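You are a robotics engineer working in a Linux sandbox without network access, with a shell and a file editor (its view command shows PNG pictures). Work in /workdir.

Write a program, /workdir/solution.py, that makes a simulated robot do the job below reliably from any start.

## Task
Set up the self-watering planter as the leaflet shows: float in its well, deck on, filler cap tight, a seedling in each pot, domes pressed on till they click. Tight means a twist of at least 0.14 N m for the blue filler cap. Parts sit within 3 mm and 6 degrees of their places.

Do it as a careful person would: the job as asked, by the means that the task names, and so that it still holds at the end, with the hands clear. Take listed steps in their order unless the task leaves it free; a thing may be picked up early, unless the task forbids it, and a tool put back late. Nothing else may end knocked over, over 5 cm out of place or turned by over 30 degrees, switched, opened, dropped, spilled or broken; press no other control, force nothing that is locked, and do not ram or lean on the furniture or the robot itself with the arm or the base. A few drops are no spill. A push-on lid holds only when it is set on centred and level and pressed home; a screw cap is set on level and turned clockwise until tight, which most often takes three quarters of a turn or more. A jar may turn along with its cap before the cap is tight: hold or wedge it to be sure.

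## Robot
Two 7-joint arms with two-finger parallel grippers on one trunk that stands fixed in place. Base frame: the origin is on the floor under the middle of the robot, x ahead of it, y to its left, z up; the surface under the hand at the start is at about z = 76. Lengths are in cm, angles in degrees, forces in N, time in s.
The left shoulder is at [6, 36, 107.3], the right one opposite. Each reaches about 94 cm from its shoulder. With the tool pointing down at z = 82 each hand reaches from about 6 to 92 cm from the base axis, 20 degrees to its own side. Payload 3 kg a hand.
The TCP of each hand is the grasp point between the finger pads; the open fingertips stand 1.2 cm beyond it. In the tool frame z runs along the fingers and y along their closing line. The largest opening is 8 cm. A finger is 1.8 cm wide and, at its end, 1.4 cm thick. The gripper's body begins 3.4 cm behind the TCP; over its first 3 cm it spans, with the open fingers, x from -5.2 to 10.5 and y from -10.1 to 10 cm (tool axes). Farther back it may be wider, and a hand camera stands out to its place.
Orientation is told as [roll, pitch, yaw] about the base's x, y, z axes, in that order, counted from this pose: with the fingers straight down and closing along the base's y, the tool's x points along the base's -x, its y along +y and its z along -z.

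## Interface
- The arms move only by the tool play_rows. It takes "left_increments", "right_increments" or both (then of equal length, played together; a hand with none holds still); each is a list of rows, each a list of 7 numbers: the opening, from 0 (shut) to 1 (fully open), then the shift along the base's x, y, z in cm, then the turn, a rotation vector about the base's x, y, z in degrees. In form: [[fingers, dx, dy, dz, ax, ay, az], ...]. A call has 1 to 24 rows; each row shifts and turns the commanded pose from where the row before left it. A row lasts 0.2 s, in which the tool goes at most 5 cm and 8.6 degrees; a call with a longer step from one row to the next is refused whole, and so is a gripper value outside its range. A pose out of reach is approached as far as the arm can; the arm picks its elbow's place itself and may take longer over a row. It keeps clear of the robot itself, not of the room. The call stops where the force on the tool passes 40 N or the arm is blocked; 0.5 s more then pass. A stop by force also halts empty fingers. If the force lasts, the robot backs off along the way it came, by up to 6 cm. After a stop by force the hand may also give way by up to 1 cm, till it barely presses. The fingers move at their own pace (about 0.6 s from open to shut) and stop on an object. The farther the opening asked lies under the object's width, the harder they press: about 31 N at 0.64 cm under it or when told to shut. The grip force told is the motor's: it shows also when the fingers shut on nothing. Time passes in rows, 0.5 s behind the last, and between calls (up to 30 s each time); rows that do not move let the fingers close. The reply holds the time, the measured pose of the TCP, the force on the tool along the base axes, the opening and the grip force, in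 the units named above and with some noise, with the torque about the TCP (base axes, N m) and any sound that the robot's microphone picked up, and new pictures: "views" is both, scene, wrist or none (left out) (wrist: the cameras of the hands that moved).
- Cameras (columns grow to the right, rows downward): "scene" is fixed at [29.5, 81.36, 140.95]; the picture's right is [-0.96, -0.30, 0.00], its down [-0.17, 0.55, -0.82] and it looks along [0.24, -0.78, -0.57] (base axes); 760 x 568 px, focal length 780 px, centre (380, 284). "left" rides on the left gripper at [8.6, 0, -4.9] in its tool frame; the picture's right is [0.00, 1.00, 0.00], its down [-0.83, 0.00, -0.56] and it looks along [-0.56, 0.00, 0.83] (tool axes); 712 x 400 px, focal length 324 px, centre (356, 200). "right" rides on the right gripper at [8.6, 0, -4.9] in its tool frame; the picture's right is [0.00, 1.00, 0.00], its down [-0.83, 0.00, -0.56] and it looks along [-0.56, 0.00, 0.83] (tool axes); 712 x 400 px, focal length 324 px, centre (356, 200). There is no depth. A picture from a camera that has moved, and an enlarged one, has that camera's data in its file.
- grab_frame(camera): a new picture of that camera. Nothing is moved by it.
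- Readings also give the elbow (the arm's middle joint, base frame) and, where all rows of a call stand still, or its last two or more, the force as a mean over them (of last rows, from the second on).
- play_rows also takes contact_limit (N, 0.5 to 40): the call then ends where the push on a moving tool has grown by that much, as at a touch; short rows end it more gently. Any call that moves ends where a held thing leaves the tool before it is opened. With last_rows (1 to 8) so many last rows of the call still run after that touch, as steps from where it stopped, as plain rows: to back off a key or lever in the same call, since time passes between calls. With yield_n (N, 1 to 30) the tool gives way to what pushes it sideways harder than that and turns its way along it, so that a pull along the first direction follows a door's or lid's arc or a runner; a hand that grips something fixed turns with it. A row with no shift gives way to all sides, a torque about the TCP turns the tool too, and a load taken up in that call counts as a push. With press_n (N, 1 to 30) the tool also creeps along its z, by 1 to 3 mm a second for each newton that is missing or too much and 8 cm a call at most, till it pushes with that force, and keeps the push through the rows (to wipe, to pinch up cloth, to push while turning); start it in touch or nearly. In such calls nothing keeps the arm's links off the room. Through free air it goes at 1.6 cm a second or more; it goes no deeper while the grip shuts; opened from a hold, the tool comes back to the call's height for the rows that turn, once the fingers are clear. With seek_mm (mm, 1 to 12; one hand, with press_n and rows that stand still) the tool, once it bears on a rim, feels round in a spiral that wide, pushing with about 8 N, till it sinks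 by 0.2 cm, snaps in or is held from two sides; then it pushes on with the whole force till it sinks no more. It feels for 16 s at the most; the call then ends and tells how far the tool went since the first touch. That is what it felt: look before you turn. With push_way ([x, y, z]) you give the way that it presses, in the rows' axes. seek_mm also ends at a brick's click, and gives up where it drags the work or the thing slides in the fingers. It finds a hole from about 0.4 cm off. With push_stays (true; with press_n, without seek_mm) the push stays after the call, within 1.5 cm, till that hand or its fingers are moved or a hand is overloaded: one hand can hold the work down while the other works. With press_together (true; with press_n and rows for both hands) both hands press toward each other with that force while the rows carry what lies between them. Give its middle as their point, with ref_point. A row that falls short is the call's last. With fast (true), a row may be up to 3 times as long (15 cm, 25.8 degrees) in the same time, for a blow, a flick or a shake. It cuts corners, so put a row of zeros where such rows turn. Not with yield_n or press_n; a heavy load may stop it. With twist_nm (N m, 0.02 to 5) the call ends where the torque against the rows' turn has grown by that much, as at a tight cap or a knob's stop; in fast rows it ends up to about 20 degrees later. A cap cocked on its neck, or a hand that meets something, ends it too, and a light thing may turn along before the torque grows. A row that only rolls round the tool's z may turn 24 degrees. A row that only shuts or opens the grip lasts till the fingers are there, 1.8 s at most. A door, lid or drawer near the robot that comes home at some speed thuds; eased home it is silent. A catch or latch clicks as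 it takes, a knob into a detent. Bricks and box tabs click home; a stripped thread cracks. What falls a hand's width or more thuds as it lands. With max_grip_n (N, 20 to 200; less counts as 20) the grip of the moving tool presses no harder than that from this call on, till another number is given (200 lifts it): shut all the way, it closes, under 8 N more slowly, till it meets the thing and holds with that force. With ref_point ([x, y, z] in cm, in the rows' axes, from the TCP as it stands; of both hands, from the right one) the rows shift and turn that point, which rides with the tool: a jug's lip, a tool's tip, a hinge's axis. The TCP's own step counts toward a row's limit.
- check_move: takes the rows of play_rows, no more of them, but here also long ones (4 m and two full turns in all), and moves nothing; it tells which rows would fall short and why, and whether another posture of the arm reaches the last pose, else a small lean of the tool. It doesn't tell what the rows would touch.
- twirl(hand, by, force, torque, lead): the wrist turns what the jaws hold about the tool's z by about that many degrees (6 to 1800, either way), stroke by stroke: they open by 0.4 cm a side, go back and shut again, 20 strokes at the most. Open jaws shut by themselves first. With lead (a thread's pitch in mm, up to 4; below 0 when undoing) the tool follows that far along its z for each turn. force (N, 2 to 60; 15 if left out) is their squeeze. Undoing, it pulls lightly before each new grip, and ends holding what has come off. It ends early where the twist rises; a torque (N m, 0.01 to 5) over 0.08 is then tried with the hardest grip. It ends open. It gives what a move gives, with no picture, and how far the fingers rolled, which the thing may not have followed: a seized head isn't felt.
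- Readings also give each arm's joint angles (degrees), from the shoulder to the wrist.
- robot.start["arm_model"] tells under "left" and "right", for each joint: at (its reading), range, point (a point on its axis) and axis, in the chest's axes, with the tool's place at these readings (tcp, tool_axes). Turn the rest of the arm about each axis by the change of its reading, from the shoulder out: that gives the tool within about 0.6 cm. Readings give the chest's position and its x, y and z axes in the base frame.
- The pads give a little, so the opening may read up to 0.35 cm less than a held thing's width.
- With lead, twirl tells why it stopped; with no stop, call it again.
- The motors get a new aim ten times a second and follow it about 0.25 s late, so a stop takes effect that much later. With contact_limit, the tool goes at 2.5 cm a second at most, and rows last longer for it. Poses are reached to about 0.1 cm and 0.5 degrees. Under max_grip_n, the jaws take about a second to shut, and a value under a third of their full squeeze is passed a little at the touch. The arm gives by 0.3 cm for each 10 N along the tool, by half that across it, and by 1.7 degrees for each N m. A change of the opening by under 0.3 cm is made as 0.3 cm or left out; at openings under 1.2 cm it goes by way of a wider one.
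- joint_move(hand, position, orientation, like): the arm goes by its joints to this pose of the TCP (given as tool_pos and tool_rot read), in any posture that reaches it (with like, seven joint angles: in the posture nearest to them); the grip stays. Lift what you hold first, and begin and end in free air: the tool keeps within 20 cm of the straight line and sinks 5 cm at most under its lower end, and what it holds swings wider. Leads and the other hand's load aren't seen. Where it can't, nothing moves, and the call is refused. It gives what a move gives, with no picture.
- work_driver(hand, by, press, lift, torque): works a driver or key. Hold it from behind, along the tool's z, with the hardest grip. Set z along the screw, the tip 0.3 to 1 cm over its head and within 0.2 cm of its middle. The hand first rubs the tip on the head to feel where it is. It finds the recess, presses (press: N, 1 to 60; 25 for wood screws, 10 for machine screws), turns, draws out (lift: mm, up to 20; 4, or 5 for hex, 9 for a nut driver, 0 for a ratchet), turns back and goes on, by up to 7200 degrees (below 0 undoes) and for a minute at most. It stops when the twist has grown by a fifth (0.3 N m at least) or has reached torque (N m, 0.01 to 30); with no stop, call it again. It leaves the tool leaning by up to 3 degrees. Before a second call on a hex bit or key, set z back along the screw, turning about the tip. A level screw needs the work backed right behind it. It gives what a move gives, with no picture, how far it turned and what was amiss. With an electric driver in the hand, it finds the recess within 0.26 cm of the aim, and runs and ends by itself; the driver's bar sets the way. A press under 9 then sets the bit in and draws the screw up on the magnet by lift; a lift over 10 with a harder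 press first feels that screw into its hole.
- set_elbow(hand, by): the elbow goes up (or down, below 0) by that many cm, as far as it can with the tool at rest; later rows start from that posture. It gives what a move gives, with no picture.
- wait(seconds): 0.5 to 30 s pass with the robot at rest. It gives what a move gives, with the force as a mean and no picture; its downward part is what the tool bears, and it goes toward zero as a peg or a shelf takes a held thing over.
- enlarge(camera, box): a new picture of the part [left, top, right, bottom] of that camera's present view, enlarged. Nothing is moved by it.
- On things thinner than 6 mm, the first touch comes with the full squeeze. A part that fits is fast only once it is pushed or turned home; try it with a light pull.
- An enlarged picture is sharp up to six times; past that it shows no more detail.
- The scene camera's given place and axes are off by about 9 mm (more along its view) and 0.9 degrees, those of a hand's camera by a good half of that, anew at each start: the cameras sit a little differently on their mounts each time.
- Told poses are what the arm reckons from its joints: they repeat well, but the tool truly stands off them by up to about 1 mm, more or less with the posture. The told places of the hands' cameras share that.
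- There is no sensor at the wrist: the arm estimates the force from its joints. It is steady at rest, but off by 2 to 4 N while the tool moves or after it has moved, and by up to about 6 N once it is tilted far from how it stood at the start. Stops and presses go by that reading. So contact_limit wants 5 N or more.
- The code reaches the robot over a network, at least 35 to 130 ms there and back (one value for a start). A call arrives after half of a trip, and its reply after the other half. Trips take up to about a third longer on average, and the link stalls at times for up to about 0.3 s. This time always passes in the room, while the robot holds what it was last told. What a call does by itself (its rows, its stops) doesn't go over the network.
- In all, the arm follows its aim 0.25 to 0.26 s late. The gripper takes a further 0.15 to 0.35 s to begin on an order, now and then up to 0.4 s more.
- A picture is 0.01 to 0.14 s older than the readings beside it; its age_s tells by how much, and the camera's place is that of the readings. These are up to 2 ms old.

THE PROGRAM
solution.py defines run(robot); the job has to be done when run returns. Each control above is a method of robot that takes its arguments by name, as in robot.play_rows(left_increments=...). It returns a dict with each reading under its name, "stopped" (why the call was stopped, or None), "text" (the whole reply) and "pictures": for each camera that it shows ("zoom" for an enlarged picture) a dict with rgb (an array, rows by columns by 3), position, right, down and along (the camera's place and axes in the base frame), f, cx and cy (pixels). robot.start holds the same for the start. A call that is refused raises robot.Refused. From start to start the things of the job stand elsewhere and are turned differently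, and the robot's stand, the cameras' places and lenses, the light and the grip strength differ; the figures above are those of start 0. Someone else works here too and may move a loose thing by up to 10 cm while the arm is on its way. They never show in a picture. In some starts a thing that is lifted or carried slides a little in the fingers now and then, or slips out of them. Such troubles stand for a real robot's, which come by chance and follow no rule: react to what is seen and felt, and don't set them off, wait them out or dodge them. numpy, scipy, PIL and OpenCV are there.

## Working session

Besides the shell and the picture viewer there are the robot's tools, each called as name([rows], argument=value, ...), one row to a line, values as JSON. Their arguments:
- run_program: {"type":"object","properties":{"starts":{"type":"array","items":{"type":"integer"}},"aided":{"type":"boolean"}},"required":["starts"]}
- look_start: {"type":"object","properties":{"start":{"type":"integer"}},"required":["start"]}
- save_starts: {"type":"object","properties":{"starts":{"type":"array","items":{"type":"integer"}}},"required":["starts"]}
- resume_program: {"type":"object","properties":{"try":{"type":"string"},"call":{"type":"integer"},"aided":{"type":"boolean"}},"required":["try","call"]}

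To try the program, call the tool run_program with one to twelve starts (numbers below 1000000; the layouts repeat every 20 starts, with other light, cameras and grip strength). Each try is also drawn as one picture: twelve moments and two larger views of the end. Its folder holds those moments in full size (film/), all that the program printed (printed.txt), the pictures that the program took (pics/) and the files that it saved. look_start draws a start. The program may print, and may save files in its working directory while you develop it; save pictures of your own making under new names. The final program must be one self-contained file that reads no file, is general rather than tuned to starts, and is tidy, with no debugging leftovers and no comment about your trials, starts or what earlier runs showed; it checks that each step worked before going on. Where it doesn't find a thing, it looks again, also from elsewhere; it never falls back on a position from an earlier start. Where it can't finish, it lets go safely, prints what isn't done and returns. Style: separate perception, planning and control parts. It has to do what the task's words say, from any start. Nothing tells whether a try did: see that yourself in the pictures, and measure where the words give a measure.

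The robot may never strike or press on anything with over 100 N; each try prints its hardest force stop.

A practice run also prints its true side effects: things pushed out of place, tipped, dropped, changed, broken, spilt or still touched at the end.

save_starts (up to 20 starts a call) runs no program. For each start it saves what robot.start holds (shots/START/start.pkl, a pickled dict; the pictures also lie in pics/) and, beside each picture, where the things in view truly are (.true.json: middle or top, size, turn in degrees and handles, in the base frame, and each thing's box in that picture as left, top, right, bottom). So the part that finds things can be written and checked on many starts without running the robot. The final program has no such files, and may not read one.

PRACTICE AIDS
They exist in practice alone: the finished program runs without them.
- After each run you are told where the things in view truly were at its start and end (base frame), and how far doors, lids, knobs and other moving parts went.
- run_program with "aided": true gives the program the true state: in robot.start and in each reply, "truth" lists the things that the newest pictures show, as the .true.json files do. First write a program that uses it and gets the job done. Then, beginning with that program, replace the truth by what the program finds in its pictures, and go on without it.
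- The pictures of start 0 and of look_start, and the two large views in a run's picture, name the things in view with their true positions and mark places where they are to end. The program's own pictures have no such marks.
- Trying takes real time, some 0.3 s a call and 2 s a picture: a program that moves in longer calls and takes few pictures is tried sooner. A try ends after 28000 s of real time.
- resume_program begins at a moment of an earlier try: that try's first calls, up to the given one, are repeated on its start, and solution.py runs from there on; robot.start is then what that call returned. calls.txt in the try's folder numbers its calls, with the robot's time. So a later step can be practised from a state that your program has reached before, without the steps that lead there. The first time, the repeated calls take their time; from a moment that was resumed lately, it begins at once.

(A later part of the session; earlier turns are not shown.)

```bash
cd /workdir && cat src/26_clutter.py src/44_planner.py
```

```text
# ======================================================================================================
# Perception: things that are no part of the job
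# ======================================================================================================

class Clutter:
    """The room that other things may take up: what the pictures don't show to be in front of a known surface."""

    CELL, LOW, SIZE = 1.5, np.array([33.0, -78.0, TABLE_Z + 1.0]), np.array([54, 105, 32])
    OVERHANG = 9.0

    def __init__(self):
        self.points = self.LOW + self.CELL * grid(*map(np.arange, self.SIZE))
        self.seen, self.bare = np.zeros((2, len(self.points)), np.float32)
        self.explained = np.zeros(len(self.points), bool)
        self.distances, self.open_table = np.full(self.SIZE, 99.0), np.zeros(self.SIZE[:2], bool)

    def add(self, view, known):
        large = [thing for thing in known if not thing.shape.round]
        backdrop = np.maximum.reduce([view.colour(name, 1) for name in ("pale", "green")]) * ~view.clear_of(large, 1)
        bare = cv2.erode(np.uint8(backdrop + view.colour("wood", 1) > 0.4), np.ones((5, 5), np.uint8))
        row, column, inside = (a[0] for a in view.cells(self.points, np.zeros((1, 3)), 1))
        inside &= view.clear_of(view.fingers + [thing for thing in known if thing.shape.round], 1)[row, column]
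        for thing in large:
            behind = inside & ~view.clear_of([thing], 1)[row, column]
            inside[behind] = ~thing.hides(self.points[behind], view.eye.p)
        self.seen += inside
        self.bare += inside * bare[row, column]

    def conclude(self, known):
        """Keeps the suspect room that is joined to the table or was often seen.

        The unseen room above it counts too, though less, and some way beside that, as a tall thing may overhang.
        """
        for thing in known:
            points = self.points if thing.shape is LEAFLET else self.points * [1, 1, 0] + thing.middle * EZ
            self.explained |= thing.distance(points) < (0.5 if thing.shape is BOARD else 2.2)
        seen, bare, explained = (a.reshape(self.SIZE) for a in (self.seen, self.bare, self.explained))
        unrefuted = bare < 0.05 * seen + 0.1
        labels = ndimage.label(unrefuted & (seen > 4) & ~explained, np.ones((3, 3, 3)))[0]
        often = np.flatnonzero(np.bincount(labels[seen > 8]) > 3)
        taken = np.isin(labels, [*labels[..., 0].flat, *often]) & (labels > 0)
        above = np.logical_or.accumulate(ndimage.binary_opening(taken, np.ones((2, 2, 1))), axis=2)
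        above = ndimage.distance_transform_edt(~above, (self.CELL, self.CELL, 99)) <= self.OVERHANG
        unseen = self.distances_to(ndimage.binary_opening(unrefuted & (seen <= 4), np.ones((3, 3, 3))) & above)
        self.open_table = (bare[..., 0] > 0.6 * seen[..., 0]) & (seen[..., 0] > 1)
        self.distances = np.minimum(self.distances_to(taken), np.maximum(unseen, unseen / 2) + 1.5)

    def distances_to(self, room):
        if not room.any():
            return np.full(self.SIZE, 99.0)
        return self.CELL * (ndimage.distance_transform_edt(~room) - ndimage.distance_transform_edt(room) + room)

    def cells(self, points):
        return tuple(np.moveaxis(np.rint((points - self.LOW) / self.CELL).astype(int).clip(0, self.SIZE - 1), -1, 0))

    def distance(self, points):
        return np.maximum(self.distances[self.cells(points)], self.LOW[0] - points[..., 0])

    def is_open(self, points):
        """Whether the table was seen to be bare at those points."""
        return self.open_table[self.cells(points)[:2]] & (points[..., 0] > self.LOW[0])


# ======================================================================================================
# Planning: grasps, places and paths
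# ======================================================================================================

APPROACH = 9.0  # the straight way in to a grasp
BY_FEEL = 0.2  # the last of the way down, which need not be clear


class Transfer:
    """A plan: that arm takes that thing with the tool at grip (one of grips, in the thing's frame) to goal."""

    def __init__(self, cost, arm, thing, grips, grip, goal):
        self.cost, self.arm, self.thing, self.grips, self.grip, self.goal = cost, arm, thing, grips, grip, goal


class Shove:
    """A plan: that arm's shut fingers go from the pose tool by that shift, and push the thing ahead of them."""

    def __init__(self, cost, arm, thing, tool, shift):
        self.cost, self.arm, self.thing, self.tool, self.shift = cost, arm, thing, tool, shift


def cheapest(plans):
    return min((plan for plan in plans if np.isfinite(plan.cost)), key=lambda plan: plan.cost, default=None)


class Planner:
    """Judges tool poses against what is known of the table. Costs are infinite for what can't be done."""

    DETOUR = 3.0  # the cost of standing a part up first
    RISKY = 40.0  # plans that cost more are a last resort

    def __init__(self, world, arms):
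        self.world, self.arms = world, arms
        self.shunned = []

    def other(self, arm):
        return self.arms[arm is self.arms[0]]

    @contextmanager
    def shunning(self, arm, pose):
        """If trouble comes up meanwhile, later plans keep that arm away from that tool pose."""
        try:
            yield
        except Trouble:
            self.shunned.append((arm, pose))
            raise

    def crowding(self, points, wanted, things):
        """The cost of sets of points (n, m, 3) coming nearer than wanted to the table or to those things."""
        def cost(gap):
            return np.where(gap < 0.3 * wanted, 1e3, (2 - gap / wanted).clip(0) ** 2)

        total = cost(points[..., 2].min(axis=1) - TABLE_Z)
        low, high = points.min(axis=1) - 2 * wanted, points.max(axis=1) + 2 * wanted
        for thing in things:
            skin = thing.skin
            near = np.all((low < skin.max(axis=0)) & (high > skin.min(axis=0)), axis=1)
            if near.any():
                total[near] += cost(thing.distance(points[near]).min(axis=1))
        return total

    def judge(self, arm, poses, opening, ignore=(), under_way=False, caution=1.0):
        """The cost of the arm's being at each of the poses. Under way its load counts too; caution widens the gaps."""
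        p, R = np.array([pose.p for pose in poses]), np.array([pose.R for pose in poses])
        costs = np.full(len(poses), np.inf)
        index = np.flatnonzero((R[:, 2, 2] < -0.4) & (abs(R[:, 2, 1]) < (0.9 if under_way else 0.6)))
        if not len(index):
            return costs
        q, room = arm.kinematics.solve(p[index], R[index])
        index, q, room = index[room > 3], q[room > 3], room[room > 3]
        if not len(index):
            return costs
        p, R = p[index], R[index]
        things = [thing for thing in self.world.things if thing not in ignore and thing is not arm.load]
        groups = [(points, min(wanted * caution, 1.5)) for points, wanted in hand_points(opening)]
        if under_way and arm.load:
            groups.append((arm.hold.to_world(arm.load.shape.skin), 1.0))
        cost = (20 - room).clip(0) / 8
        for points, wanted in groups:
            points = np.float32(points @ R.transpose(0, 2, 1) + p[:, None])
            cost += self.crowding(points, wanted, things) + self.intrusion(self.world.clutter.distance(points))
        balls = arm.kinematics.balls(q)
        gaps = np.min([balls[..., 2] - TABLE_Z, *(thing.distance(balls) for thing in things)], axis=0) - BALL_RADII
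        cost += np.where(gaps.min(axis=1) < 1.0, 1e3, 2 * (4 - gaps.min(axis=1)).clip(0))
        cost += self.intrusion(self.world.clutter.distance(balls) - BALL_RADII - 1)
        apart = norm(arm.kinematics.bulk(q)[:, :, None] - self.other(arm).bulk_at_home) - BULK_RADII - BULK_RADII[:, None]
        cost += np.interp(apart.min(axis=(1, 2)), (1, 1.5, 8), (1e3, 12, 0))
        costs[index] = np.where(cost < 1e3, cost, np.inf)
        return costs

    @staticmethod
    def intrusion(gaps):
        """The cost of coming near the clutter. It stays finite, as the clutter's outline is only a bound."""
        return np.interp(gaps.min(axis=1), (-6, -1.5, 0, 1.5, 3, 4.5), (30, 14, 8, 3, 0.7, 0)) + 4 * (1.5 - gaps).clip(0, 4).mean(axis=1)

    @staticmethod
    def awkwardness(arm, poses):
        """A slight cost for leaning the tool, turning it far, and reaching across to the other side."""
        c = arm.kinematics.coordinates(np.array([pose.p for pose in poses]), np.array([pose.R for pose in poses]))
        return (norm(c[:, 3:6]) / 22) ** 2 + (c[:, 6] / 110) ** 2 + 0.06 * (8 - SIDE[arm.hand] * c[:, 1]).clip(0)

    def stances(self, arm, poses, opening, ignore=()):
        costs = self.judge(arm, poses, opening, ignore) + self.awkwardness(arm, poses)
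        for i, (who, bad) in itertools.product(np.flatnonzero(np.isfinite(costs)), self.shunned):
            if who is arm and norm(poses[i].p - bad.p) < 2:
                costs[i] += max(40 - poses[i].off(bad)[1], 0) / 2
        return costs

    def approaches(self, arm, poses, opening):
        """The cost of the worst pose on the straight way in to each of the poses."""
        backs = np.linspace(0, APPROACH, 4)[1:]
        return self.judge(arm, [pose.along(-back) for back in backs for pose in poses], opening).reshape(len(backs), -1).max(axis=0)

    def transfers(self, arm, thing, goals, grips):
        """The best ways for that arm to bring the thing to one of the goals."""
        starts = spins(thing.pose, thing.shape)
        tools = [start @ grip for grip in grips.poses for start in starts]
        picks = self.stances(arm, tools, grips.opening)
        close = np.flatnonzero(np.isfinite(picks))
        if len(close):
            picks[close] = (picks[close] + self.approaches(arm, [tools[i] for i in close], grips.opening)) * 0.6
        picks = picks.reshape(len(grips.poses), -1) + np.array(grips.costs)[:, None]
        usable = np.flatnonzero(np.isfinite(picks.min(axis=1)))
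        if not len(usable) or not goals:
            return []
        ends = [end for goal in goals for end in spins(goal, thing.shape, 180 if goal.tilt > 8 else 15 if len(goals) == 1 else 30)]
        puts = self.stances(arm, [end @ grips.poses[i] for i in usable for end in ends], grips.release, [thing])
        plans = []
        for i, put in zip(usable, puts.reshape(len(usable), -1) + [3 * (end.tilt > 8) for end in ends]):
            for j in np.argsort(picks[i])[:3]:
                grip = thing.pose.inverse() @ starts[j] @ grips.poses[i]
                plans.append(Transfer(picks[i, j] + put.min(), arm, thing, grips, grip, ends[put.argmin()]))
        return plans

    def best_transfer(self, things, goals_of, spare=False):
        return cheapest(plan for thing in things for goals in [goals_of(thing)] for arm in self.arms
                        for grips in (SPARE_GRIPS[thing.shape] if spare else [GRIPS[thing.shape]])
                        for plan in self.transfers(arm, thing, goals, grips))

    def detour(self, things, direct):
        """A plan that leaves one of the round things better placed, if the direct plan is poor or there is none."""
        if direct:
            plan = direct.thing.pose.tilt > 45 and self.best_transfer(things, self.standing_rests)
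            return plan if plan and plan.cost + self.DETOUR < direct.cost else None
        risky = []
        for plan in filter(None, self.ways_out(things)):
            if plan.cost < self.RISKY:
                return plan
            risky.append(plan)
        return cheapest(risky)

    def ways_out(self, things):
        """The best plan of each kind, or None, for things that lie badly; the most helpful kinds come first."""
        upturned = [thing for thing in things if thing.pose.tilt > 120]
        neighbours = [other for other in self.world.loose(*COUNTS)
                      if other not in things and min(other.distance(thing.middle) for thing in things) < 6]
        for some, goals_of in ((things, self.standing_rests),
                               (things, self.lying_rests),
                               (upturned, lambda thing: self.rests(thing, TOPPLING[thing.shape])),
                               (upturned, lambda thing: self.rests(thing, round(thing.pose.tilt))),
                               (neighbours, self.standing_rests),
                               (neighbours, self.lying_rests)):
            yield self.best_transfer(some, goals_of)
            yield self.best_transfer(some, goals_of, spare=True)
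        yield cheapest(plan for thing in things for arm in self.arms for plan in self.shoves(arm, thing))

    def shoves(self, arm, thing):
        """Ways for that arm to push the thing, about lengthwise or sideways, to where it has more room."""
        plans, skin, steps, ground = [], thing.skin, np.arange(23.0), self.world.ground(thing)
        for way in bearing(thing.pose.axis) + grid(range(0, 360, 90), span(20, 10)).sum(axis=1):
            ahead = turn(way * EZ)[:, 0]
            swept = skin + 0.3 * EZ + steps[:, None, None] * ahead
            gaps = np.minimum(self.room(swept, thing), self.world.one(BOARD).distance(swept) + 0.3).min(axis=1)
            merit = self.room(thing.middle + 2 * EZ + steps[:, None] * ahead, thing).clip(max=11) - 0.05 * steps
            far = np.argmax(np.where(np.logical_and.accumulate(gaps > min(gaps[0], 0.1) - 0.1), merit, -np.inf))
            tip = thing.middle + (((skin - thing.middle) @ ahead).min() - 2.4) * ahead
            tip[2] = max(ground.under(tip + circle(1.2, 0)[0]).max() + 0.3, thing.middle[2] - 0.3)
            if merit[far] > merit[0] + 1 and tip[2] < thing.middle[2] + 0.3:
                tools = [Pose(tip, tool_rotation(*angles)).along(-1.2) for angles in grid(range(0, 360, 15), span(30, 15))]
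                costs = self.stances(arm, tools, 0) + self.approaches(arm, tools, 0) - 3 * (merit[far] - merit[0])
                for i in np.argsort(costs)[:8]:
                    along = self.judge(arm, [tools[i].shifted(by * ahead) for by in range(far + 2)], 0, [thing])
                    plans.append(Shove(costs[i] + along.max(), arm, thing, tools[i], (far + 1) * ahead))
        return plans

    def room(self, points, thing):
        """How far the points are from all but that thing and the board."""
        return np.min([self.world.clutter.distance(points), *(other.distance(points) for other in self.world.others(thing))], axis=0)

    def endings(self, arm, goals):
        """The poses, out of the goals, in which the arm can set down what it holds; the best come first."""
        if not goals:
            return []
        ends = [end for goal in goals for end in spins(goal, arm.load.shape)]
        tools = [end @ arm.hold.inverse() for end in ends]
        costs = self.stances(arm, [tool.shifted(BY_FEEL * EZ) for tool in tools], arm.grips.release)
        costs += [tool.off(arm.pose)[1] / 300 + 3 * (end.tilt > 8) for tool, end in zip(tools, ends)]
        return [ends[i] for i in np.argsort(costs) if np.isfinite(costs[i])]

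    def free_spots(self, thing, count):
        """Places on the bare table or board, with room around them, not far from the thing."""
        world, ground = self.world, self.world.ground()
        xy = grid(span(24, 2), span(36, 2)) + world.one(BOARD).middle[:2] - [12, 0]
        around = np.c_[xy, ground.under(xy)][:, None] + np.vstack([circle(r, 0, gap=2)[0] for r in (2, 4.5)])
        level = np.all(abs(ground.under(around) - around[..., 2]) < 0.2, axis=1)
        bare = np.all(world.clutter.is_open(around) | (world.one(BOARD).distance(around) < 0.2), axis=1)
        room, away = self.room(np.c_[xy, ground.under(xy) + 2.5], thing), norm(xy - thing.middle[:2])
        merit = room.clip(max=9) - 0.06 * away - 0.15 * abs(xy[:, 0] - 54)
        merit[~(level & bare & (room > 4) & (away > 3))] = -np.inf
        spots = []
        while len(spots) < count and np.isfinite(merit.max()):
            spots.append(xy[merit.argmax()])
            merit[norm(xy - spots[-1]) < 9] = -np.inf
        return np.reshape(spots, (-1, 2))

    def rests(self, thing, tilt, ways=range(0, 360, 45)):
        """Poses in which to leave the thing on a free spot, with its top tilted by that much in one of those ways."""
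        ground, spots = self.world.ground(), self.free_spots(thing, 3)
        rotations = [tilted(tilt, way) for way in (ways if tilt % 180 else (0,))]
        return [Pose(p, R) for R in rotations if len(spots) for p in ground.rest(thing.shape, R, spots)]

    def standing_rests(self, thing):
        return self.rests(thing, 0) + self.rests(thing, RIGHTING[thing.shape])

    def lying_rests(self, thing):
        return self.rests(thing, LYING[thing.shape], (130, 180, 230))

    def firm_places(self, trough):
        """Poses near the trough's own in which it stands level and wholly on the board; the nearest come first."""
        board, found = self.world.one(BOARD), []
        base, outside = rectangle(13.0, 3.0, 0, 3.0)[0], rectangle(13.5, 3.7, 2.5, 1.0)[0]
        places = np.c_[grid(span(12, 1), span(12, 1)) + trough.pose.p[:2]]
        places = np.c_[places, np.full(len(places), board.pose.p[2] + BOARD.THICKNESS)]
        for yaw in span(90, 5):
            R = turn((trough.pose.yaw + yaw) * EZ)
            fits = np.all(board.distance(places[:, None] + base @ R.T - 0.5 * EZ) < 0, axis=1)
            points = places[fits, None] + outside @ R.T
            room = np.min([other.distance(points).min(axis=1, initial=9) for other in self.world.others(trough)], axis=0)
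            found += [(norm(p - trough.pose.p) + abs(yaw) / 8 + 3 * max(2.5 - gap, 0), Pose(p, R))
                      for p, gap in zip(places[fits], room) if gap > 0.8]
        return [pose for _, pose in sorted(found, key=lambda entry: entry[0])]

    def routes(self, arm, goal, opening):
        """Ways from where the arm is to that pose, as lists of waypoints; the best come first."""
        start, found = arm.pose, []
        top = max(start.p[2], goal.p[2])
        ways = [[goal]] + [[start.at_height(top + up), goal.at_height(top + up), goal] for up in (0, 3, 6, 10, 15)]
        for up in (3, 8):
            upright = [pose.aligned(-EZ).at_height(top + up) for pose in (start, goal)]
            ways += [[start.shifted(up * EZ), *via, goal.shifted(up * EZ), goal] for via in ([], upright)]
        halfway = arm.kinematics.halfway(start, goal)
        for back, up, via in itertools.product((10, 20), (3, 10), (halfway, halfway.aligned(-EZ))):
            via = Pose([max(halfway.p[0] - back, 42), halfway.p[1], top + up], via.R)
            ways.append([start.at_height(top + up), via, goal.at_height(top + up), goal])
        ends = self.judge(arm, [start, goal], opening, under_way=True, caution=4)
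        for way in ways:
            poses = [pose for a, b in zip([start] + way, way) for pose in arm.kinematics.between(a, b, 2.0, 10)]
            costs = self.judge(arm, poses, opening, under_way=True, caution=4)
            for end, cost in zip((start, goal), ends):
                near = np.array([pose.off(end) for pose in poses]) < (4, 12)
                costs[near.all(axis=1) & np.isinf(costs) & np.isinf(cost)] = 0
            found.append((costs.max() + 0.05 * costs.sum() + 0.04 * len(poses), way))
            if costs.max() < 0.5:
                break
        return [way for cost, way in sorted(found, key=lambda entry: entry[0]) if np.isfinite(cost)]

    def viewpoints(self, arm, point, distance, used=()):
        """Tool poses from which the hand's camera sees that point, unlike the used ones; the best come first."""
        poses = [arm.aimed(point, yaw, lean, distance) for yaw in span(120, 20) for lean in (-22, -10, 2, 14)]
        costs = self.judge(arm, poses, arm.opening, under_way=True, caution=5) + self.awkwardness(arm, poses)
        around, things = point + grid((-1.5, 1.5), (-1.5, 1.5), (1.0,)), self.world.others(arm.load)
        things = [thing for thing in things if thing.distance(point) > 1]
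        for i in np.flatnonzero(np.isfinite(costs)):
            eye = (poses[i] @ arm.eye).p
            costs[i] += 6 * np.any([np.zeros(4), *(thing.hides(around, eye) for thing in things)], axis=0).mean()
            costs[i] += sum(max(35 - angle_between(eye - point, view.eye.p - point), 0) / 5 for view in used)
        return [poses[i] for i in np.argsort(costs) if np.isfinite(costs[i])]
```

```bash
cd /workdir && cat src/60_arm.py src/62_mover.py
```

```text
# ======================================================================================================
# Control: one arm, its gripper and its camera
# ======================================================================================================

class Arm:
    """Sends rows to one arm and keeps its readings. What it holds (load) rides with it, at hold in the tool frame."""

    GRIP_N, MOST_ROWS = 20, 24

    def __init__(self, robot, hand):
        self.robot, self.hand = robot, hand
        self.kinematics, self.camera = Kinematics(hand, robot.start), Camera()
        self.load = self.hold = self.grips = None
        self.snaps, self.attempts, self.leaning = 0, 0, False
        self.read(robot.start)
        self.order = min(self.opening, 8.0)
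        self.lens = View(self.camera, robot.start["pictures"][hand], self.pose, self.opening)
        self.eye = self.pose.inverse() @ self.lens.told
        self.home = Pose([35, 54 * SIDE[hand], 108], TOOL_DOWN)
        self.bulk_at_home = self.kinematics.bulk(self.kinematics.joints(self.home)[None])[0]

    def read(self, reply):
        R = Rotation.from_euler("xyz", reply[f"{self.hand}_tool_rot"], degrees=True).as_matrix()
        self.pose = Pose(reply[f"{self.hand}_tool_pos"], R @ TOOL_DOWN)
        self.opening = reply[f"{self.hand}_opening"]
        self.force = np.array(reply[f"{self.hand}_contact_force"])
        self.joints = np.array(reply[f"{self.hand}_joint angles"])
        if self.load:
            self.load.pose = self.pose @ self.hold

    def call(self, control, **arguments):
        try:
            reply = getattr(self.robot, control)(**arguments)
        except self.robot.Refused as refusal:
            raise Trouble(f"{control} was refused: {refusal}") from refusal
        self.read(reply)
        self.snaps += "snap" in str(reply.get("heard"))
        return reply

    def rows(self, poses):
        return [[self.order / 8, *map(float, b.p - a.p), *map(float, turn_vector(b.R @ a.R.T))]
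                for a, b in zip([self.pose] + poses, poses)]

    def play(self, poses, **options):
        """Moves through the poses, a row for each; returns the last reply."""
        rows = self.rows(poses)
        for first in range(0, len(rows), self.MOST_ROWS):
            reply = self.call("play_rows", **{f"{self.hand}_increments": rows[first:first + self.MOST_ROWS]}, **options)
            was_leaning, self.leaning = self.leaning, "leant on" in reply["text"]
            if self.leaning and not was_leaning:
                raise Trouble(f"the {self.hand} arm brushed against something")
            if reply["stopped"]:
                break
        if self.load and reply["stopped"]:
            self.call("wait", seconds=1.0)
        if self.load and self.opening < self.grips.width / 2 - 0.1:
            load, self.load = self.load, None
            raise Lost(load, f"the {load.name} slipped out of the fingers")
        return reply

    def path(self, waypoints, step, turn_step, eased=False):
        return [pose for a, b in zip([self.pose] + waypoints, waypoints)
                for pose in self.kinematics.between(a, b, step, turn_step, eased)]

    def can_follow(self, waypoints):
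        """Asks the robot whether it reaches all along that way from its present posture."""
        rows = self.rows(self.path(waypoints, 40, 50))
        try:
            return "every row is in reach" in self.robot.check_move(**{f"{self.hand}_increments": rows})["text"]
        except self.robot.Refused:
            return False

    def follow(self, waypoints, step=4.8):
        """Moves through free air. After a push the arm aims deeper than it stands, so a miss is made up for."""
        goal = waypoints[-1]
        reply = self.play(self.path(waypoints, step, 8.3, eased=True) + [goal])
        if not reply["stopped"] and 0.4 < self.pose.off(goal)[0] < 2.5:
            reply = self.play(self.path([goal], step, 8.3) + [goal])
        if reply["stopped"] or self.pose.off(goal)[0] > 1.0:
            raise Trouble(f"the {self.hand} arm did not get where it should: {reply['stopped'] or 'it fell short'}")

    def wound_up(self, by):
        """Whether a joint stands that far from the posture that the plans reckon with."""
        return abs(self.joints - self.kinematics.joints(self.pose)).max() > by

    def unwind(self):
        orientation = Rotation.from_matrix(self.pose.R @ TOOL_DOWN).as_euler("xyz", degrees=True)
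        self.call("joint_move", hand=self.hand, position=self.pose.p.tolist(), orientation=orientation.tolist(),
                  like=self.kinematics.joints(self.pose).tolist())

    def settle(self, pose):
        """Goes to a pose close by, and corrects what is left."""
        self.follow([pose], 2.0)
        for _ in range(2):
            if np.any(np.greater(self.pose.off(pose), (0.025, 0.15))):
                self.follow([pose])

    def feel(self, *stages, limit=6.0):
        """Moves through (pose, cm a row) stages till the tool touches something; returns the reply."""
        poses = [self.pose]
        for pose, step in stages:
            poses += self.kinematics.between(poses[-1], pose, step, 3.0)
        return self.play(poses[1:], contact_limit=limit)

    def press(self, force, rows=6, **options):
        return self.play([self.pose] * rows, press_n=force, **options)

    def twirl(self, by, torque, pitch):
        """Turns what lies between the fingers; returns how far they rolled, and whether it came to bear that torque."""
        text = self.call("twirl", hand=self.hand, by=by, force=25, torque=torque, lead=pitch)["text"]
        self.order = self.opening
        rolled = re.search(r"fingers rolled: -?([\d.]+)", text)
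        return float(rolled[1]) if rolled else 0.0, "torque asked" in text

    def open_to(self, opening):
        self.order = opening
        self.play([self.pose] * 2, max_grip_n=self.GRIP_N)

    def aimed(self, point, yaw, lean, distance):
        """The tool pose at which the camera looks at the point from that distance."""
        R = tool_rotation(yaw, lean)
        return Pose(point - R @ self.eye.along(distance).p, R)

    def look(self, points=None):
        """A picture of all that the camera sees, or an enlarged one of the given points."""
        if points is None:
            reply = self.robot.grab_frame(camera=self.hand)
        else:
            size = self.lens.size
            pixels = self.lens.pixels((self.pose @ self.eye @ self.camera.mount).to_local(points)).clip(0, size)
            half = size / 2 * np.clip(np.max(np.ptp(pixels, axis=0) / size) * 1.1, 1 / 6, 0.995)
            centre = np.clip((pixels.min(axis=0) + pixels.max(axis=0)) / 2, half, size - half)
            reply = self.robot.enlarge(camera=self.hand, box=[*map(float, centre - half), *map(float, centre + half)])
        return View(self.camera, next(iter(reply["pictures"].values())), self.pose, self.opening)


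# ======================================================================================================
# Control: getting about, and looking
# ======================================================================================================

class Mover:
    """Moves one arm at a time along planned ways; the other waits at its home, off to the side."""

    def __init__(self, arms, planner):
        self.arms, self.planner = arms, planner

    @property
    def snaps(self):
        """How many clicks have been heard so far."""
        return sum(arm.snaps for arm in self.arms)

    def travel(self, arm, goals, alone=True):
        """Takes the arm to the first of the goals to which there is a way, and returns that one's number."""
        if alone:
            self.park(self.planner.other(arm))
            if not arm.load and arm.wound_up(50):
                self.park(arm)
        numbers = range(len(goals))
        for number in (*numbers[:3], *numbers[3::len(goals) // 6 + 1]):
            for way in self.planner.routes(arm, goals[number], max(arm.order, arm.opening))[:3 if len(goals) > 1 else 8]:
                if arm.can_follow(way):
                    arm.follow(way)
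                    return number
        raise Trouble(f"the {arm.hand} arm finds no way")

    def park(self, arm):
        if arm.pose.off(arm.home)[0] > 2:
            self.travel(arm, [arm.home], alone=False)
            if not arm.load and arm.wound_up(25):
                arm.unwind()

    def back_off(self):
        """Gets the hands out from between things: straight up with a load, else back the way they point."""
        for arm in self.arms:
            for distance in (0, 3, 6, 9):
                pose = arm.pose.shifted(distance * EZ) if arm.load else arm.pose.along(-distance)
                if np.isfinite(self.planner.judge(arm, [pose], arm.opening, under_way=True, caution=6)[0]):
                    break
            if distance and arm.can_follow([pose]):
                arm.follow([pose], 1.5)

    def holds(self, thing):
        """The arm that holds the thing, if any does."""
        return next((arm for arm in self.arms if arm.load is thing), None)

    def nearest(self, point):
        return min(self.arms, key=lambda arm: norm(arm.pose.p - point))

    def arm_for(self, point):
        """The arm that holds something, or else the one on that side."""
        return max(self.arms, key=lambda arm: (arm.load is not None, SIDE[arm.hand] * point[1]))


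class Scout:
    """Takes the pictures from which things are found."""

    # Each view: the point looked at, from the board's middle and to the hand's own side; yaw, lean and distance.
    SURVEY = [(2, 10, 0, 15, 42), (3, 12, 45, -10, 36), (3, 10, 0, -22, 36), (3, 8, -45, -5, 36),
              (10, 27, -55, -5, 38), (8, 30, 0, -15, 34), (-8, 20, 0, -20, 34),
              (10, 17, -145, -22, 34)]
    OVERVIEW = [(14, 32, -60, -5, 62), (16, 40, 0, -5, 62), (12, 30, 0, -22, 60), (18, 14, 0, 0, 66), (14, 32, 50, -5, 62)]

    def __init__(self, world, mover):
        self.world, self.mover = world, mover
        self.leads, self.doubted = [], None

    def high_view(self, arm, pose):
        """Goes, high over the table, to that pose or the nearest that the arm reaches, and takes a picture."""
        for _ in range(30):
            if arm.kinematics.reaches(pose):
                break
            out = (pose.p - arm.kinematics.points[0]) * [1, 1, 0]
            pose = pose.shifted(1.5 * unit(out) * np.sign(55 - norm(out)))
        if arm.can_follow([pose]):
            arm.follow([pose])
        return arm.look()

    def survey(self):
        """Finds everything, with both cameras from many sides."""
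        world, arms, views, close_views, far_views = self.world, self.mover.arms, [], [], []
        for arm in arms:
            arm.follow([arm.home])
        for arm in arms:
            views.append(self.high_view(arm, Pose([45, 14 * SIDE[arm.hand], 112], TOOL_DOWN)))
            arm.camera.balance(views[-1])
            arm.follow([arm.home])
        board = Search(BOARD, views, Ground()).long_thing(np.array([65, 0]), 30)
        for arm in arms:
            side = SIDE[arm.hand]
            for x, y, yaw, lean, distance in self.OVERVIEW:
                far_views.append(self.high_view(arm, arm.aimed(board.middle + [x, side * y, 0], side * yaw, lean, distance)))
            for x, y, yaw, lean, distance in self.SURVEY:
                views.append(self.high_view(arm, arm.aimed(board.middle + [x, side * y, 0], side * yaw, lean, distance)))
                if y < 15:
                    close_views.append(arm.look(board.middle + [1, 0, 2] + circle(10, 0)[0]))
            arm.follow([arm.home])
        world.find_large(board, views, close_views)
        for shape in (POT, PLUG, CAP, FLOAT, DOME):
            doubtful = world.find_parts(shape, views, world.one(BOARD).middle, np.array([25, 50]))
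            self.leads += doubtful * (shape in world.missing())
        for view in views + far_views:
            world.clutter.add(view, world.things)
        world.clutter.conclude(world.things)

    def views_of(self, point, count, distance):
        """Pictures of a place from different sides."""
        arm, views = self.mover.arm_for(point), []
        for _ in range(count):
            self.mover.travel(arm, self.mover.planner.viewpoints(arm, point, distance, views))
            views.append(arm.look())
            if arm.load:
                views[-1].fingers.append(Thing(arm.load.shape, arm.load.pose))
        return views

    def forget(self, thing):
        """Notes that a thing has to be looked for anew, first near where it was."""
        if thing.shape.round:
            self.world.things.remove(thing)
            self.world.fitted = [other for other in self.world.fitted if other is not thing]
            self.leads.insert(0, thing.middle * [1, 1, 0] + (TABLE_Z + 3) * EZ)
        else:
            self.doubted = thing

    def find_missing(self):
        """Looks for what was lost: where it was last, and then all over the place of work."""
        world = self.world
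        if self.doubted:
            world.find_again(self.doubted, self.views_of(self.doubted.middle, 4, 38))
            self.doubted = None
        places = self.leads + list(world.one(BOARD).middle + grid((-14, 6), (-36, -12, 12, 36), (2,)))
        self.leads = []
        for place in sorted(places, key=lambda place: norm(place - places[0])):
            if not world.missing():
                return
            views = self.views_of(place, 3, 32)
            if world.one(TROUGH).distance(place) < 6:
                world.refit_planter(views)
            for shape in world.missing():
                world.find_seated(shape, views)
            for shape in world.missing():
                world.find_parts(shape, views, place, 16)
        if world.missing():
            raise Trouble(f"a {world.missing()[0].name} is not to be found")
```

```bash
cd /workdir && cat src/64_handler.py src/70_job.py
```

```text
# ======================================================================================================
# Control: taking a part up and setting it down
# ======================================================================================================

class Handler:
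    """Grasps and places under the eye of the hand's camera, and by feel over the last centimetres."""

    HOVER = 5.0

    def __init__(self, world, mover):
        self.world, self.mover, self.planner = world, mover, mover.planner

    @staticmethod
    def close_look(arm, thing, margin=1.0):
        return arm.look(thing.pose.to_world(grid(*zip(thing.shape.low - margin, thing.shape.high + margin))))

    def reach_for(self, arm, thing, grip, opening, alone=True):
        """Brings the open fingers around the thing, looking on the way."""
        planned, views = thing.pose @ grip, []
        arm.order = opening
        with self.planner.shunning(arm, planned):
            self.mover.travel(arm, [planned.along(-APPROACH)], alone)
        self.world.check_neighbours(arm.look(), thing)
        for back, then in ((APPROACH, 3.5), (3.5, 0.0)):
            views.append(self.close_look(arm, thing))
            before = thing.pose
            self.world.refit(thing, views[-1:])
            if len(views) > 1 and thing.pose.off(before)[0] < 0.6:
                self.world.refit(thing, views)
            tool = thing.pose @ grip
            if np.any(np.greater(tool.off(planned), (0.6, 6))):
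                if tool.off(planned)[0] > 2 or np.isinf(self.planner.judge(arm, [tool], opening)[0]):
                    raise Trouble(f"the {thing.name} lies otherwise than planned for")
            with self.planner.shunning(arm, tool):
                arm.follow([tool.along(-back)], 2.0)
                if arm.feel((tool.along(-then - 0.6), 0.5), (tool.along(-then), 0.2), limit=8)["stopped"]:
                    raise Lost(thing, f"the hand touched something on its way to the {thing.name}")
        arm.settle(tool)

    def take(self, plan):
        arm, thing, grips = plan.arm, plan.thing, plan.grips
        self.reach_for(arm, thing, plan.grip, grips.opening)
        with self.planner.shunning(arm, arm.pose):
            arm.open_to(0)
            if not -0.5 < arm.opening - grips.width < 0.35:
                arm.open_to(grips.opening)
                raise Lost(thing, f"the fingers did not shut on the {thing.name} as they should")
        if thing.shape is DECK and not self.world.of(STAND):
            self.world.things.append(Thing(STAND, thing.pose))
        arm.load, arm.grips, arm.hold, arm.attempts = thing, grips, arm.pose.inverse() @ thing.pose, 0
        arm.follow([arm.pose.shifted(3.5 * EZ)], 1.2)

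    def hover(self, arm, seat, goals):
        """Brings the load over its seat and measures both; returns the tool pose in which it will sit."""
        load, world = arm.load, self.world
        for _ in range(4):
            lift = (seat.entry + self.HOVER) * seat.up
            ends = self.planner.endings(arm, goals or [seat.pose])
            if not ends:
                raise Trouble(f"the {load.name} can't be set down the way it is held")
            end = ends[self.mover.travel(arm, [(end @ arm.hold.inverse()).shifted(lift) for end in ends])]
            offset = seat.base.pose.inverse() @ end
            close = arm.look(np.vstack([load.skin, end.to_world(load.shape.skin * [1.3, 1.3, 1])]))
            held = Search(load.shape, [close], None).held(load.pose, arm.pose)
            if held.match > 0.35:
                load.move_to(held.pose)
                arm.hold = arm.pose.inverse() @ load.pose
            if seat.base in world.fitted:
                world.refit_planter([arm.look()])
                world.refit_base(seat.base, close)
            tool = seat.base.pose @ offset @ arm.hold.inverse()
            if np.all(np.less(tool.shifted(lift).off(arm.pose), (0.5, 3))):
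                return tool
        raise Trouble(f"the {load.name} does not come to rest over its place")

    def lower(self, arm, seat, tool):
        """Lets the load down; returns how far it stays above its seat."""
        def left():
            return (arm.pose.p - tool.p) @ seat.up

        for aside in (0, 0.15, -0.15, 0) if seat.shape is DECK and seat.base in self.world.fitted else (0,):
            aim = tool.shifted(aside * tool.R[:, 0])
            if left() < seat.entry + 1:
                arm.follow([arm.pose.shifted(0.5 * seat.up)])
            arm.settle(aim.shifted((seat.entry + 0.5) * seat.up))
            arm.feel((aim.shifted(max(seat.entry - 0.4, 0) * seat.up), 0.1), (aim.shifted(0.02 * seat.up), 0.18))
            if left() < 0.3:
                break
        if left() > 0.3 and seat.shape in (FLOAT, DECK, CAP) and seat.base in self.world.fitted:
            arm.press(8, seek_mm=3, push_way=list(map(float, -seat.up)))
        return left()

    def let_go(self, arm):
        arm.load = None
        arm.open_to(arm.grips.release)
        arm.follow([arm.pose.along(-2), arm.pose.along(-7)], 2.0)

    def put(self, arm, seat, goals=None):
        """Sets the load into its seat, lets go and backs off."""
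        for _ in range(2):
            arm.attempts += 1
            tool = self.hover(arm, seat, goals)
            if self.lower(arm, seat, tool) < (0.6 if seat.shape in (POT, PLUG) or goals else 0.3):
                return self.let_go(arm)
            arm.follow([tool.shifted((seat.entry + self.HOVER) * seat.up)], 1.5)
        raise Trouble(f"the {seat.shape.name} does not go into its place")

    def check(self, arm, seat, thing):
        views = [arm.look()]
        self.world.refit_planter(views)
        if not self.world.seen_in(seat, thing, views):
            raise Lost(thing, f"the {thing.name} does not sit as it should")

    def touch(self, arm, spot, ignore, yaws, leans):
        """Brings the shut fingertips down on that spot till they touch it."""
        tools = [spot @ Pose(R=tool_rotation(yaw, lean)).along(-1.2) for yaw in yaws for lean in leans]
        costs = self.planner.stances(arm, tools, 0, ignore) + [tool.off(arm.pose)[1] / 60 for tool in tools]
        tools = [tools[i] for i in np.argsort(costs)]
        arm.order = 0
        tool = tools[self.mover.travel(arm, [tool.shifted(3 * spot.axis) for tool in tools])]
        arm.settle(tool.shifted(0.8 * spot.axis))
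        if not arm.feel((tool.shifted(-0.7 * spot.axis), 0.12))["stopped"]:
            raise Lost(ignore[0], f"the {ignore[0].name} was not felt where it was seen")

    def set_down(self, arm):
        """Gets rid of the load on a free spot, or else right under the hand."""
        thing = arm.load
        rests = self.planner.standing_rests(thing) + self.planner.lying_rests(thing) if thing.shape.round else []
        if arm.attempts < 5 and self.planner.endings(arm, rests):
            return self.put_aside(arm, rests)
        arm.feel((arm.pose.shifted((TABLE_Z - thing.skin[:, 2].min()) * EZ), 0.2))
        self.let_go(arm)
        raise Lost(thing, f"the {thing.name} had to be set down where it was")

    def put_aside(self, arm, goals):
        """Sets the load down in one of those poses on the table or the board, and sees how it stays."""
        thing = arm.load
        self.put(arm, Seat(thing.shape, Thing(BOARD, Pose()), Pose(), entry=0.2), goals)
        if thing.shape.round and thing.pose.tilt < 120:
            R = tilted(LYING[thing.shape], bearing(thing.pose.axis)) if thing.pose.tilt > 45 else np.eye(3)
            spot = thing.middle if thing.pose.tilt > 45 else thing.pose.p
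            thing.move_to(Pose(self.world.ground().rest(thing.shape, R, spot[None, :2])[0], R))
        self.world.refit(thing, [self.close_look(arm, thing, 2.0)])

    def shove(self, plan):
        """Pushes a thing out of a tight place; where it then lies has to be seen anew."""
        arm, thing, tool = plan.arm, plan.thing, plan.tool
        arm.order = 0
        with self.planner.shunning(arm, tool):
            self.mover.travel(arm, [tool.along(-APPROACH)])
            if not arm.feel((tool, 0.4), limit=8)["stopped"]:
                arm.feel((tool.shifted(plan.shift), 0.4), limit=8)
                thing.pose = thing.pose.shifted(arm.pose.p - tool.p)
            arm.follow([arm.pose.along(-APPROACH)], 2.0)
        raise Lost(thing, f"the {thing.name} had to be pushed into the open")


# ======================================================================================================
# The job
# ======================================================================================================

class Job:
    """The leaflet's steps in their order, each checked, and tried anew where it went wrong."""

    TRIES = 10
    TORQUE, PITCH_MM, LEAST_TURN = 0.25, 3, 150

    def __init__(self, robot):
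        arms = [Arm(robot, hand) for hand in HANDS]
        self.world = World()
        self.planner = Planner(self.world, arms)
        self.mover = Mover(arms, self.planner)
        self.scout = Scout(self.world, self.mover)
        self.handler = Handler(self.world, self.mover)
        self.snaps_before, self.cap_turned = {}, 0.0

    def steps(self):
        yield "find the parts", self.scout.survey
        yield "stand the trough firmly", self.steady_trough
        yield "put the float in its well", partial(self.fit, FLOAT)
        yield "put the deck on", partial(self.fit, DECK)
        yield "screw the filler cap tight", self.screw_cap
        for shape, number in itertools.product((POT, PLUG), range(3)):
            yield f"put {shape.name} {number + 1} in", partial(self.fit, shape, number)
        for number in range(3):
            yield f"press dome {number + 1} on", partial(self.click_dome, number)
        yield "look it all over", self.look_over

    def run(self):
        steps = list(self.steps())
        while steps and self.attempt(*steps[0]):
            steps.pop(0)
        for arm in self.mover.arms:
            self.attempt(f"clear the {arm.hand} hand", partial(self.clear, arm), looking=False)
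        print("Not done: " + "; ".join(name for name, _ in steps) + "." if steps else "The planter is set up.")

    def attempt(self, name, action, looking=True):
        """Tries a step till it works; before a new try the hands back off, and what was lost is looked for."""
        for tries in range(self.TRIES):
            try:
                if tries:
                    self.mover.back_off()
                if looking and self.world.things:
                    self.scout.find_missing()
                action()
                return True
            except Trouble as trouble:
                print(f"To {name}: {trouble}.")
                if isinstance(trouble, Lost):
                    self.scout.forget(trouble.thing)
        return False

    def clear(self, arm):
        if arm.load:
            self.handler.set_down(arm)
        self.mover.park(arm)

    def take_for(self, seat):
        """Takes up a part for that seat; one that lies badly for it is first brought to a free spot."""
        for arm in self.mover.arms:
            if arm.load and arm.load.shape is seat.shape and arm.attempts < 2 and self.planner.endings(arm, [seat.pose]):
                return arm
            if arm.load:
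                self.handler.set_down(arm)
        for _ in range(6):
            things = self.world.loose(seat.shape)
            things = [thing for thing in things if self.world.is_on_planter(thing)] or things
            direct, detour = self.planner.best_transfer(things, lambda thing: [seat.pose]), None
            if seat.shape.round:
                detour = self.planner.detour(things, direct)
            elif not direct or things[0].pose.tilt > 3:
                direct = self.planner.best_transfer(things, lambda thing: [seat.pose], spare=True)
            if isinstance(detour, Shove):
                self.handler.shove(detour)
            elif detour:
                self.handler.take(detour)
                self.handler.put_aside(detour.arm, [detour.goal])
            elif direct:
                self.handler.take(direct)
                return direct.arm
            else:
                break
        raise Lost(things[0], f"no {seat.shape.name} can be grasped")

    def fit(self, shape, number=0):
        """Brings a part into its seat, unless one sits there already, and returns it."""
        world, seat = self.world, self.world.seats(shape)[number]
        for thing in world.of(shape):
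            if seat.holds(thing) and not self.mover.holds(thing):
                world.admit(thing, seat, seat.depth(thing))
                return thing
        arm = self.take_for(seat)
        thing = arm.load
        self.handler.put(arm, seat)
        self.handler.check(arm, seat, thing)
        return thing

    def steady_trough(self):
        """Sets the trough wholly onto the board where it would rock under a push."""
        trough = self.world.one(TROUGH)
        if self.mover.holds(trough) or not self.world.stands_firm(trough):
            goals = self.planner.firm_places(trough)[:60:10]
            plans = (self.planner.best_transfer([trough], lambda _: [goal]) for goal in goals)
            plan = None if self.mover.holds(trough) else next(filter(None, plans), None)
            if plan:
                self.handler.take(plan)
            if self.mover.holds(trough):
                self.handler.put_aside(self.mover.holds(trough), [plan.goal] if plan else goals)
        self.world.level = trough.pose.p[2]

    def screw_cap(self):
        """Sets the cap on and turns it till it is tight, while the other hand holds the planter down."""
        cap, seat = self.fit(CAP), self.world.seats(CAP)[0]
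        arm = self.mover.arm_for(cap.middle - seat.base.middle)
        helper = self.planner.other(arm)
        spot = seat.base.pose @ Pose([0.7 - DECK.HALF[0], 0, DECK.THICKNESS])
        self.handler.touch(helper, spot, [seat.base, self.world.one(TROUGH)], span(30, 15), (0, 10, 20))
        helper.press(10, push_way=[0, 0, -1], push_stays=True)
        grips = [Pose([0, 0, 1.35], tool_rotation(yaw)) for yaw in range(0, 360, 15)]
        costs = self.planner.stances(arm, [cap.pose @ grip for grip in grips], GRIPS[CAP].opening)
        self.handler.reach_for(arm, cap, grips[np.argmin(costs)], GRIPS[CAP].opening, alone=False)
        for _ in range(5):
            rolled, tight = arm.twirl(360, self.TORQUE, self.PITCH_MM)
            self.cap_turned += rolled
            if tight or rolled < 350:
                break
        jammed = tight and self.cap_turned < self.LEAST_TURN
        if jammed:
            self.cap_turned = 0
            arm.twirl(-self.LEAST_TURN, 2 * self.TORQUE, -self.PITCH_MM)
        arm.open_to(GRIPS[CAP].opening)
        arm.follow([arm.pose.along(-7)], 2.0)
        helper.follow([helper.pose.along(-7)], 2.0)
        self.handler.check(arm, seat, cap)
        if jammed or not tight:
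            raise Trouble("the cap did not go down tight")

    def click_dome(self, number):
        """Sets a dome on, and presses on its knob, harder and harder, till it clicks."""
        def clicked():
            return self.mover.snaps > self.snaps_before[number]

        seat = self.world.seats(DOME)[number]
        if number not in self.snaps_before or not any(map(seat.holds, self.world.of(DOME))):
            self.snaps_before[number] = self.mover.snaps
        dome = self.fit(DOME, number)
        if not clicked():
            arm = self.mover.nearest(dome.middle)
            self.handler.touch(arm, dome.pose.along(DOME.height), [dome], range(0, 360, 15), (0,))
            for force in (10, 15, 20, 25, 30):
                if not clicked():
                    arm.press(force)
            arm.follow([arm.pose.along(-4)], 2.0)
            if not clicked():
                self.world.fitted.remove(dome)
                self.take_for(seat)
                raise Trouble("no click was heard, so the dome is set on anew")

    def look_over(self):
        """Sees that the domes are all still on; one that is not is put on anew."""
        world = self.world
        for number in range(3):
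            self.click_dome(number)
        views = self.scout.views_of(world.one(DECK).middle, 2, 24)
        world.refit_planter(views)
        for dome in world.of(DOME):
            if world.search(dome, views).near(dome.pose, 1).certainty < LIKELY:
                raise Lost(dome, "a dome is no longer on its pot")


def run(robot):
    Job(robot).run()
```

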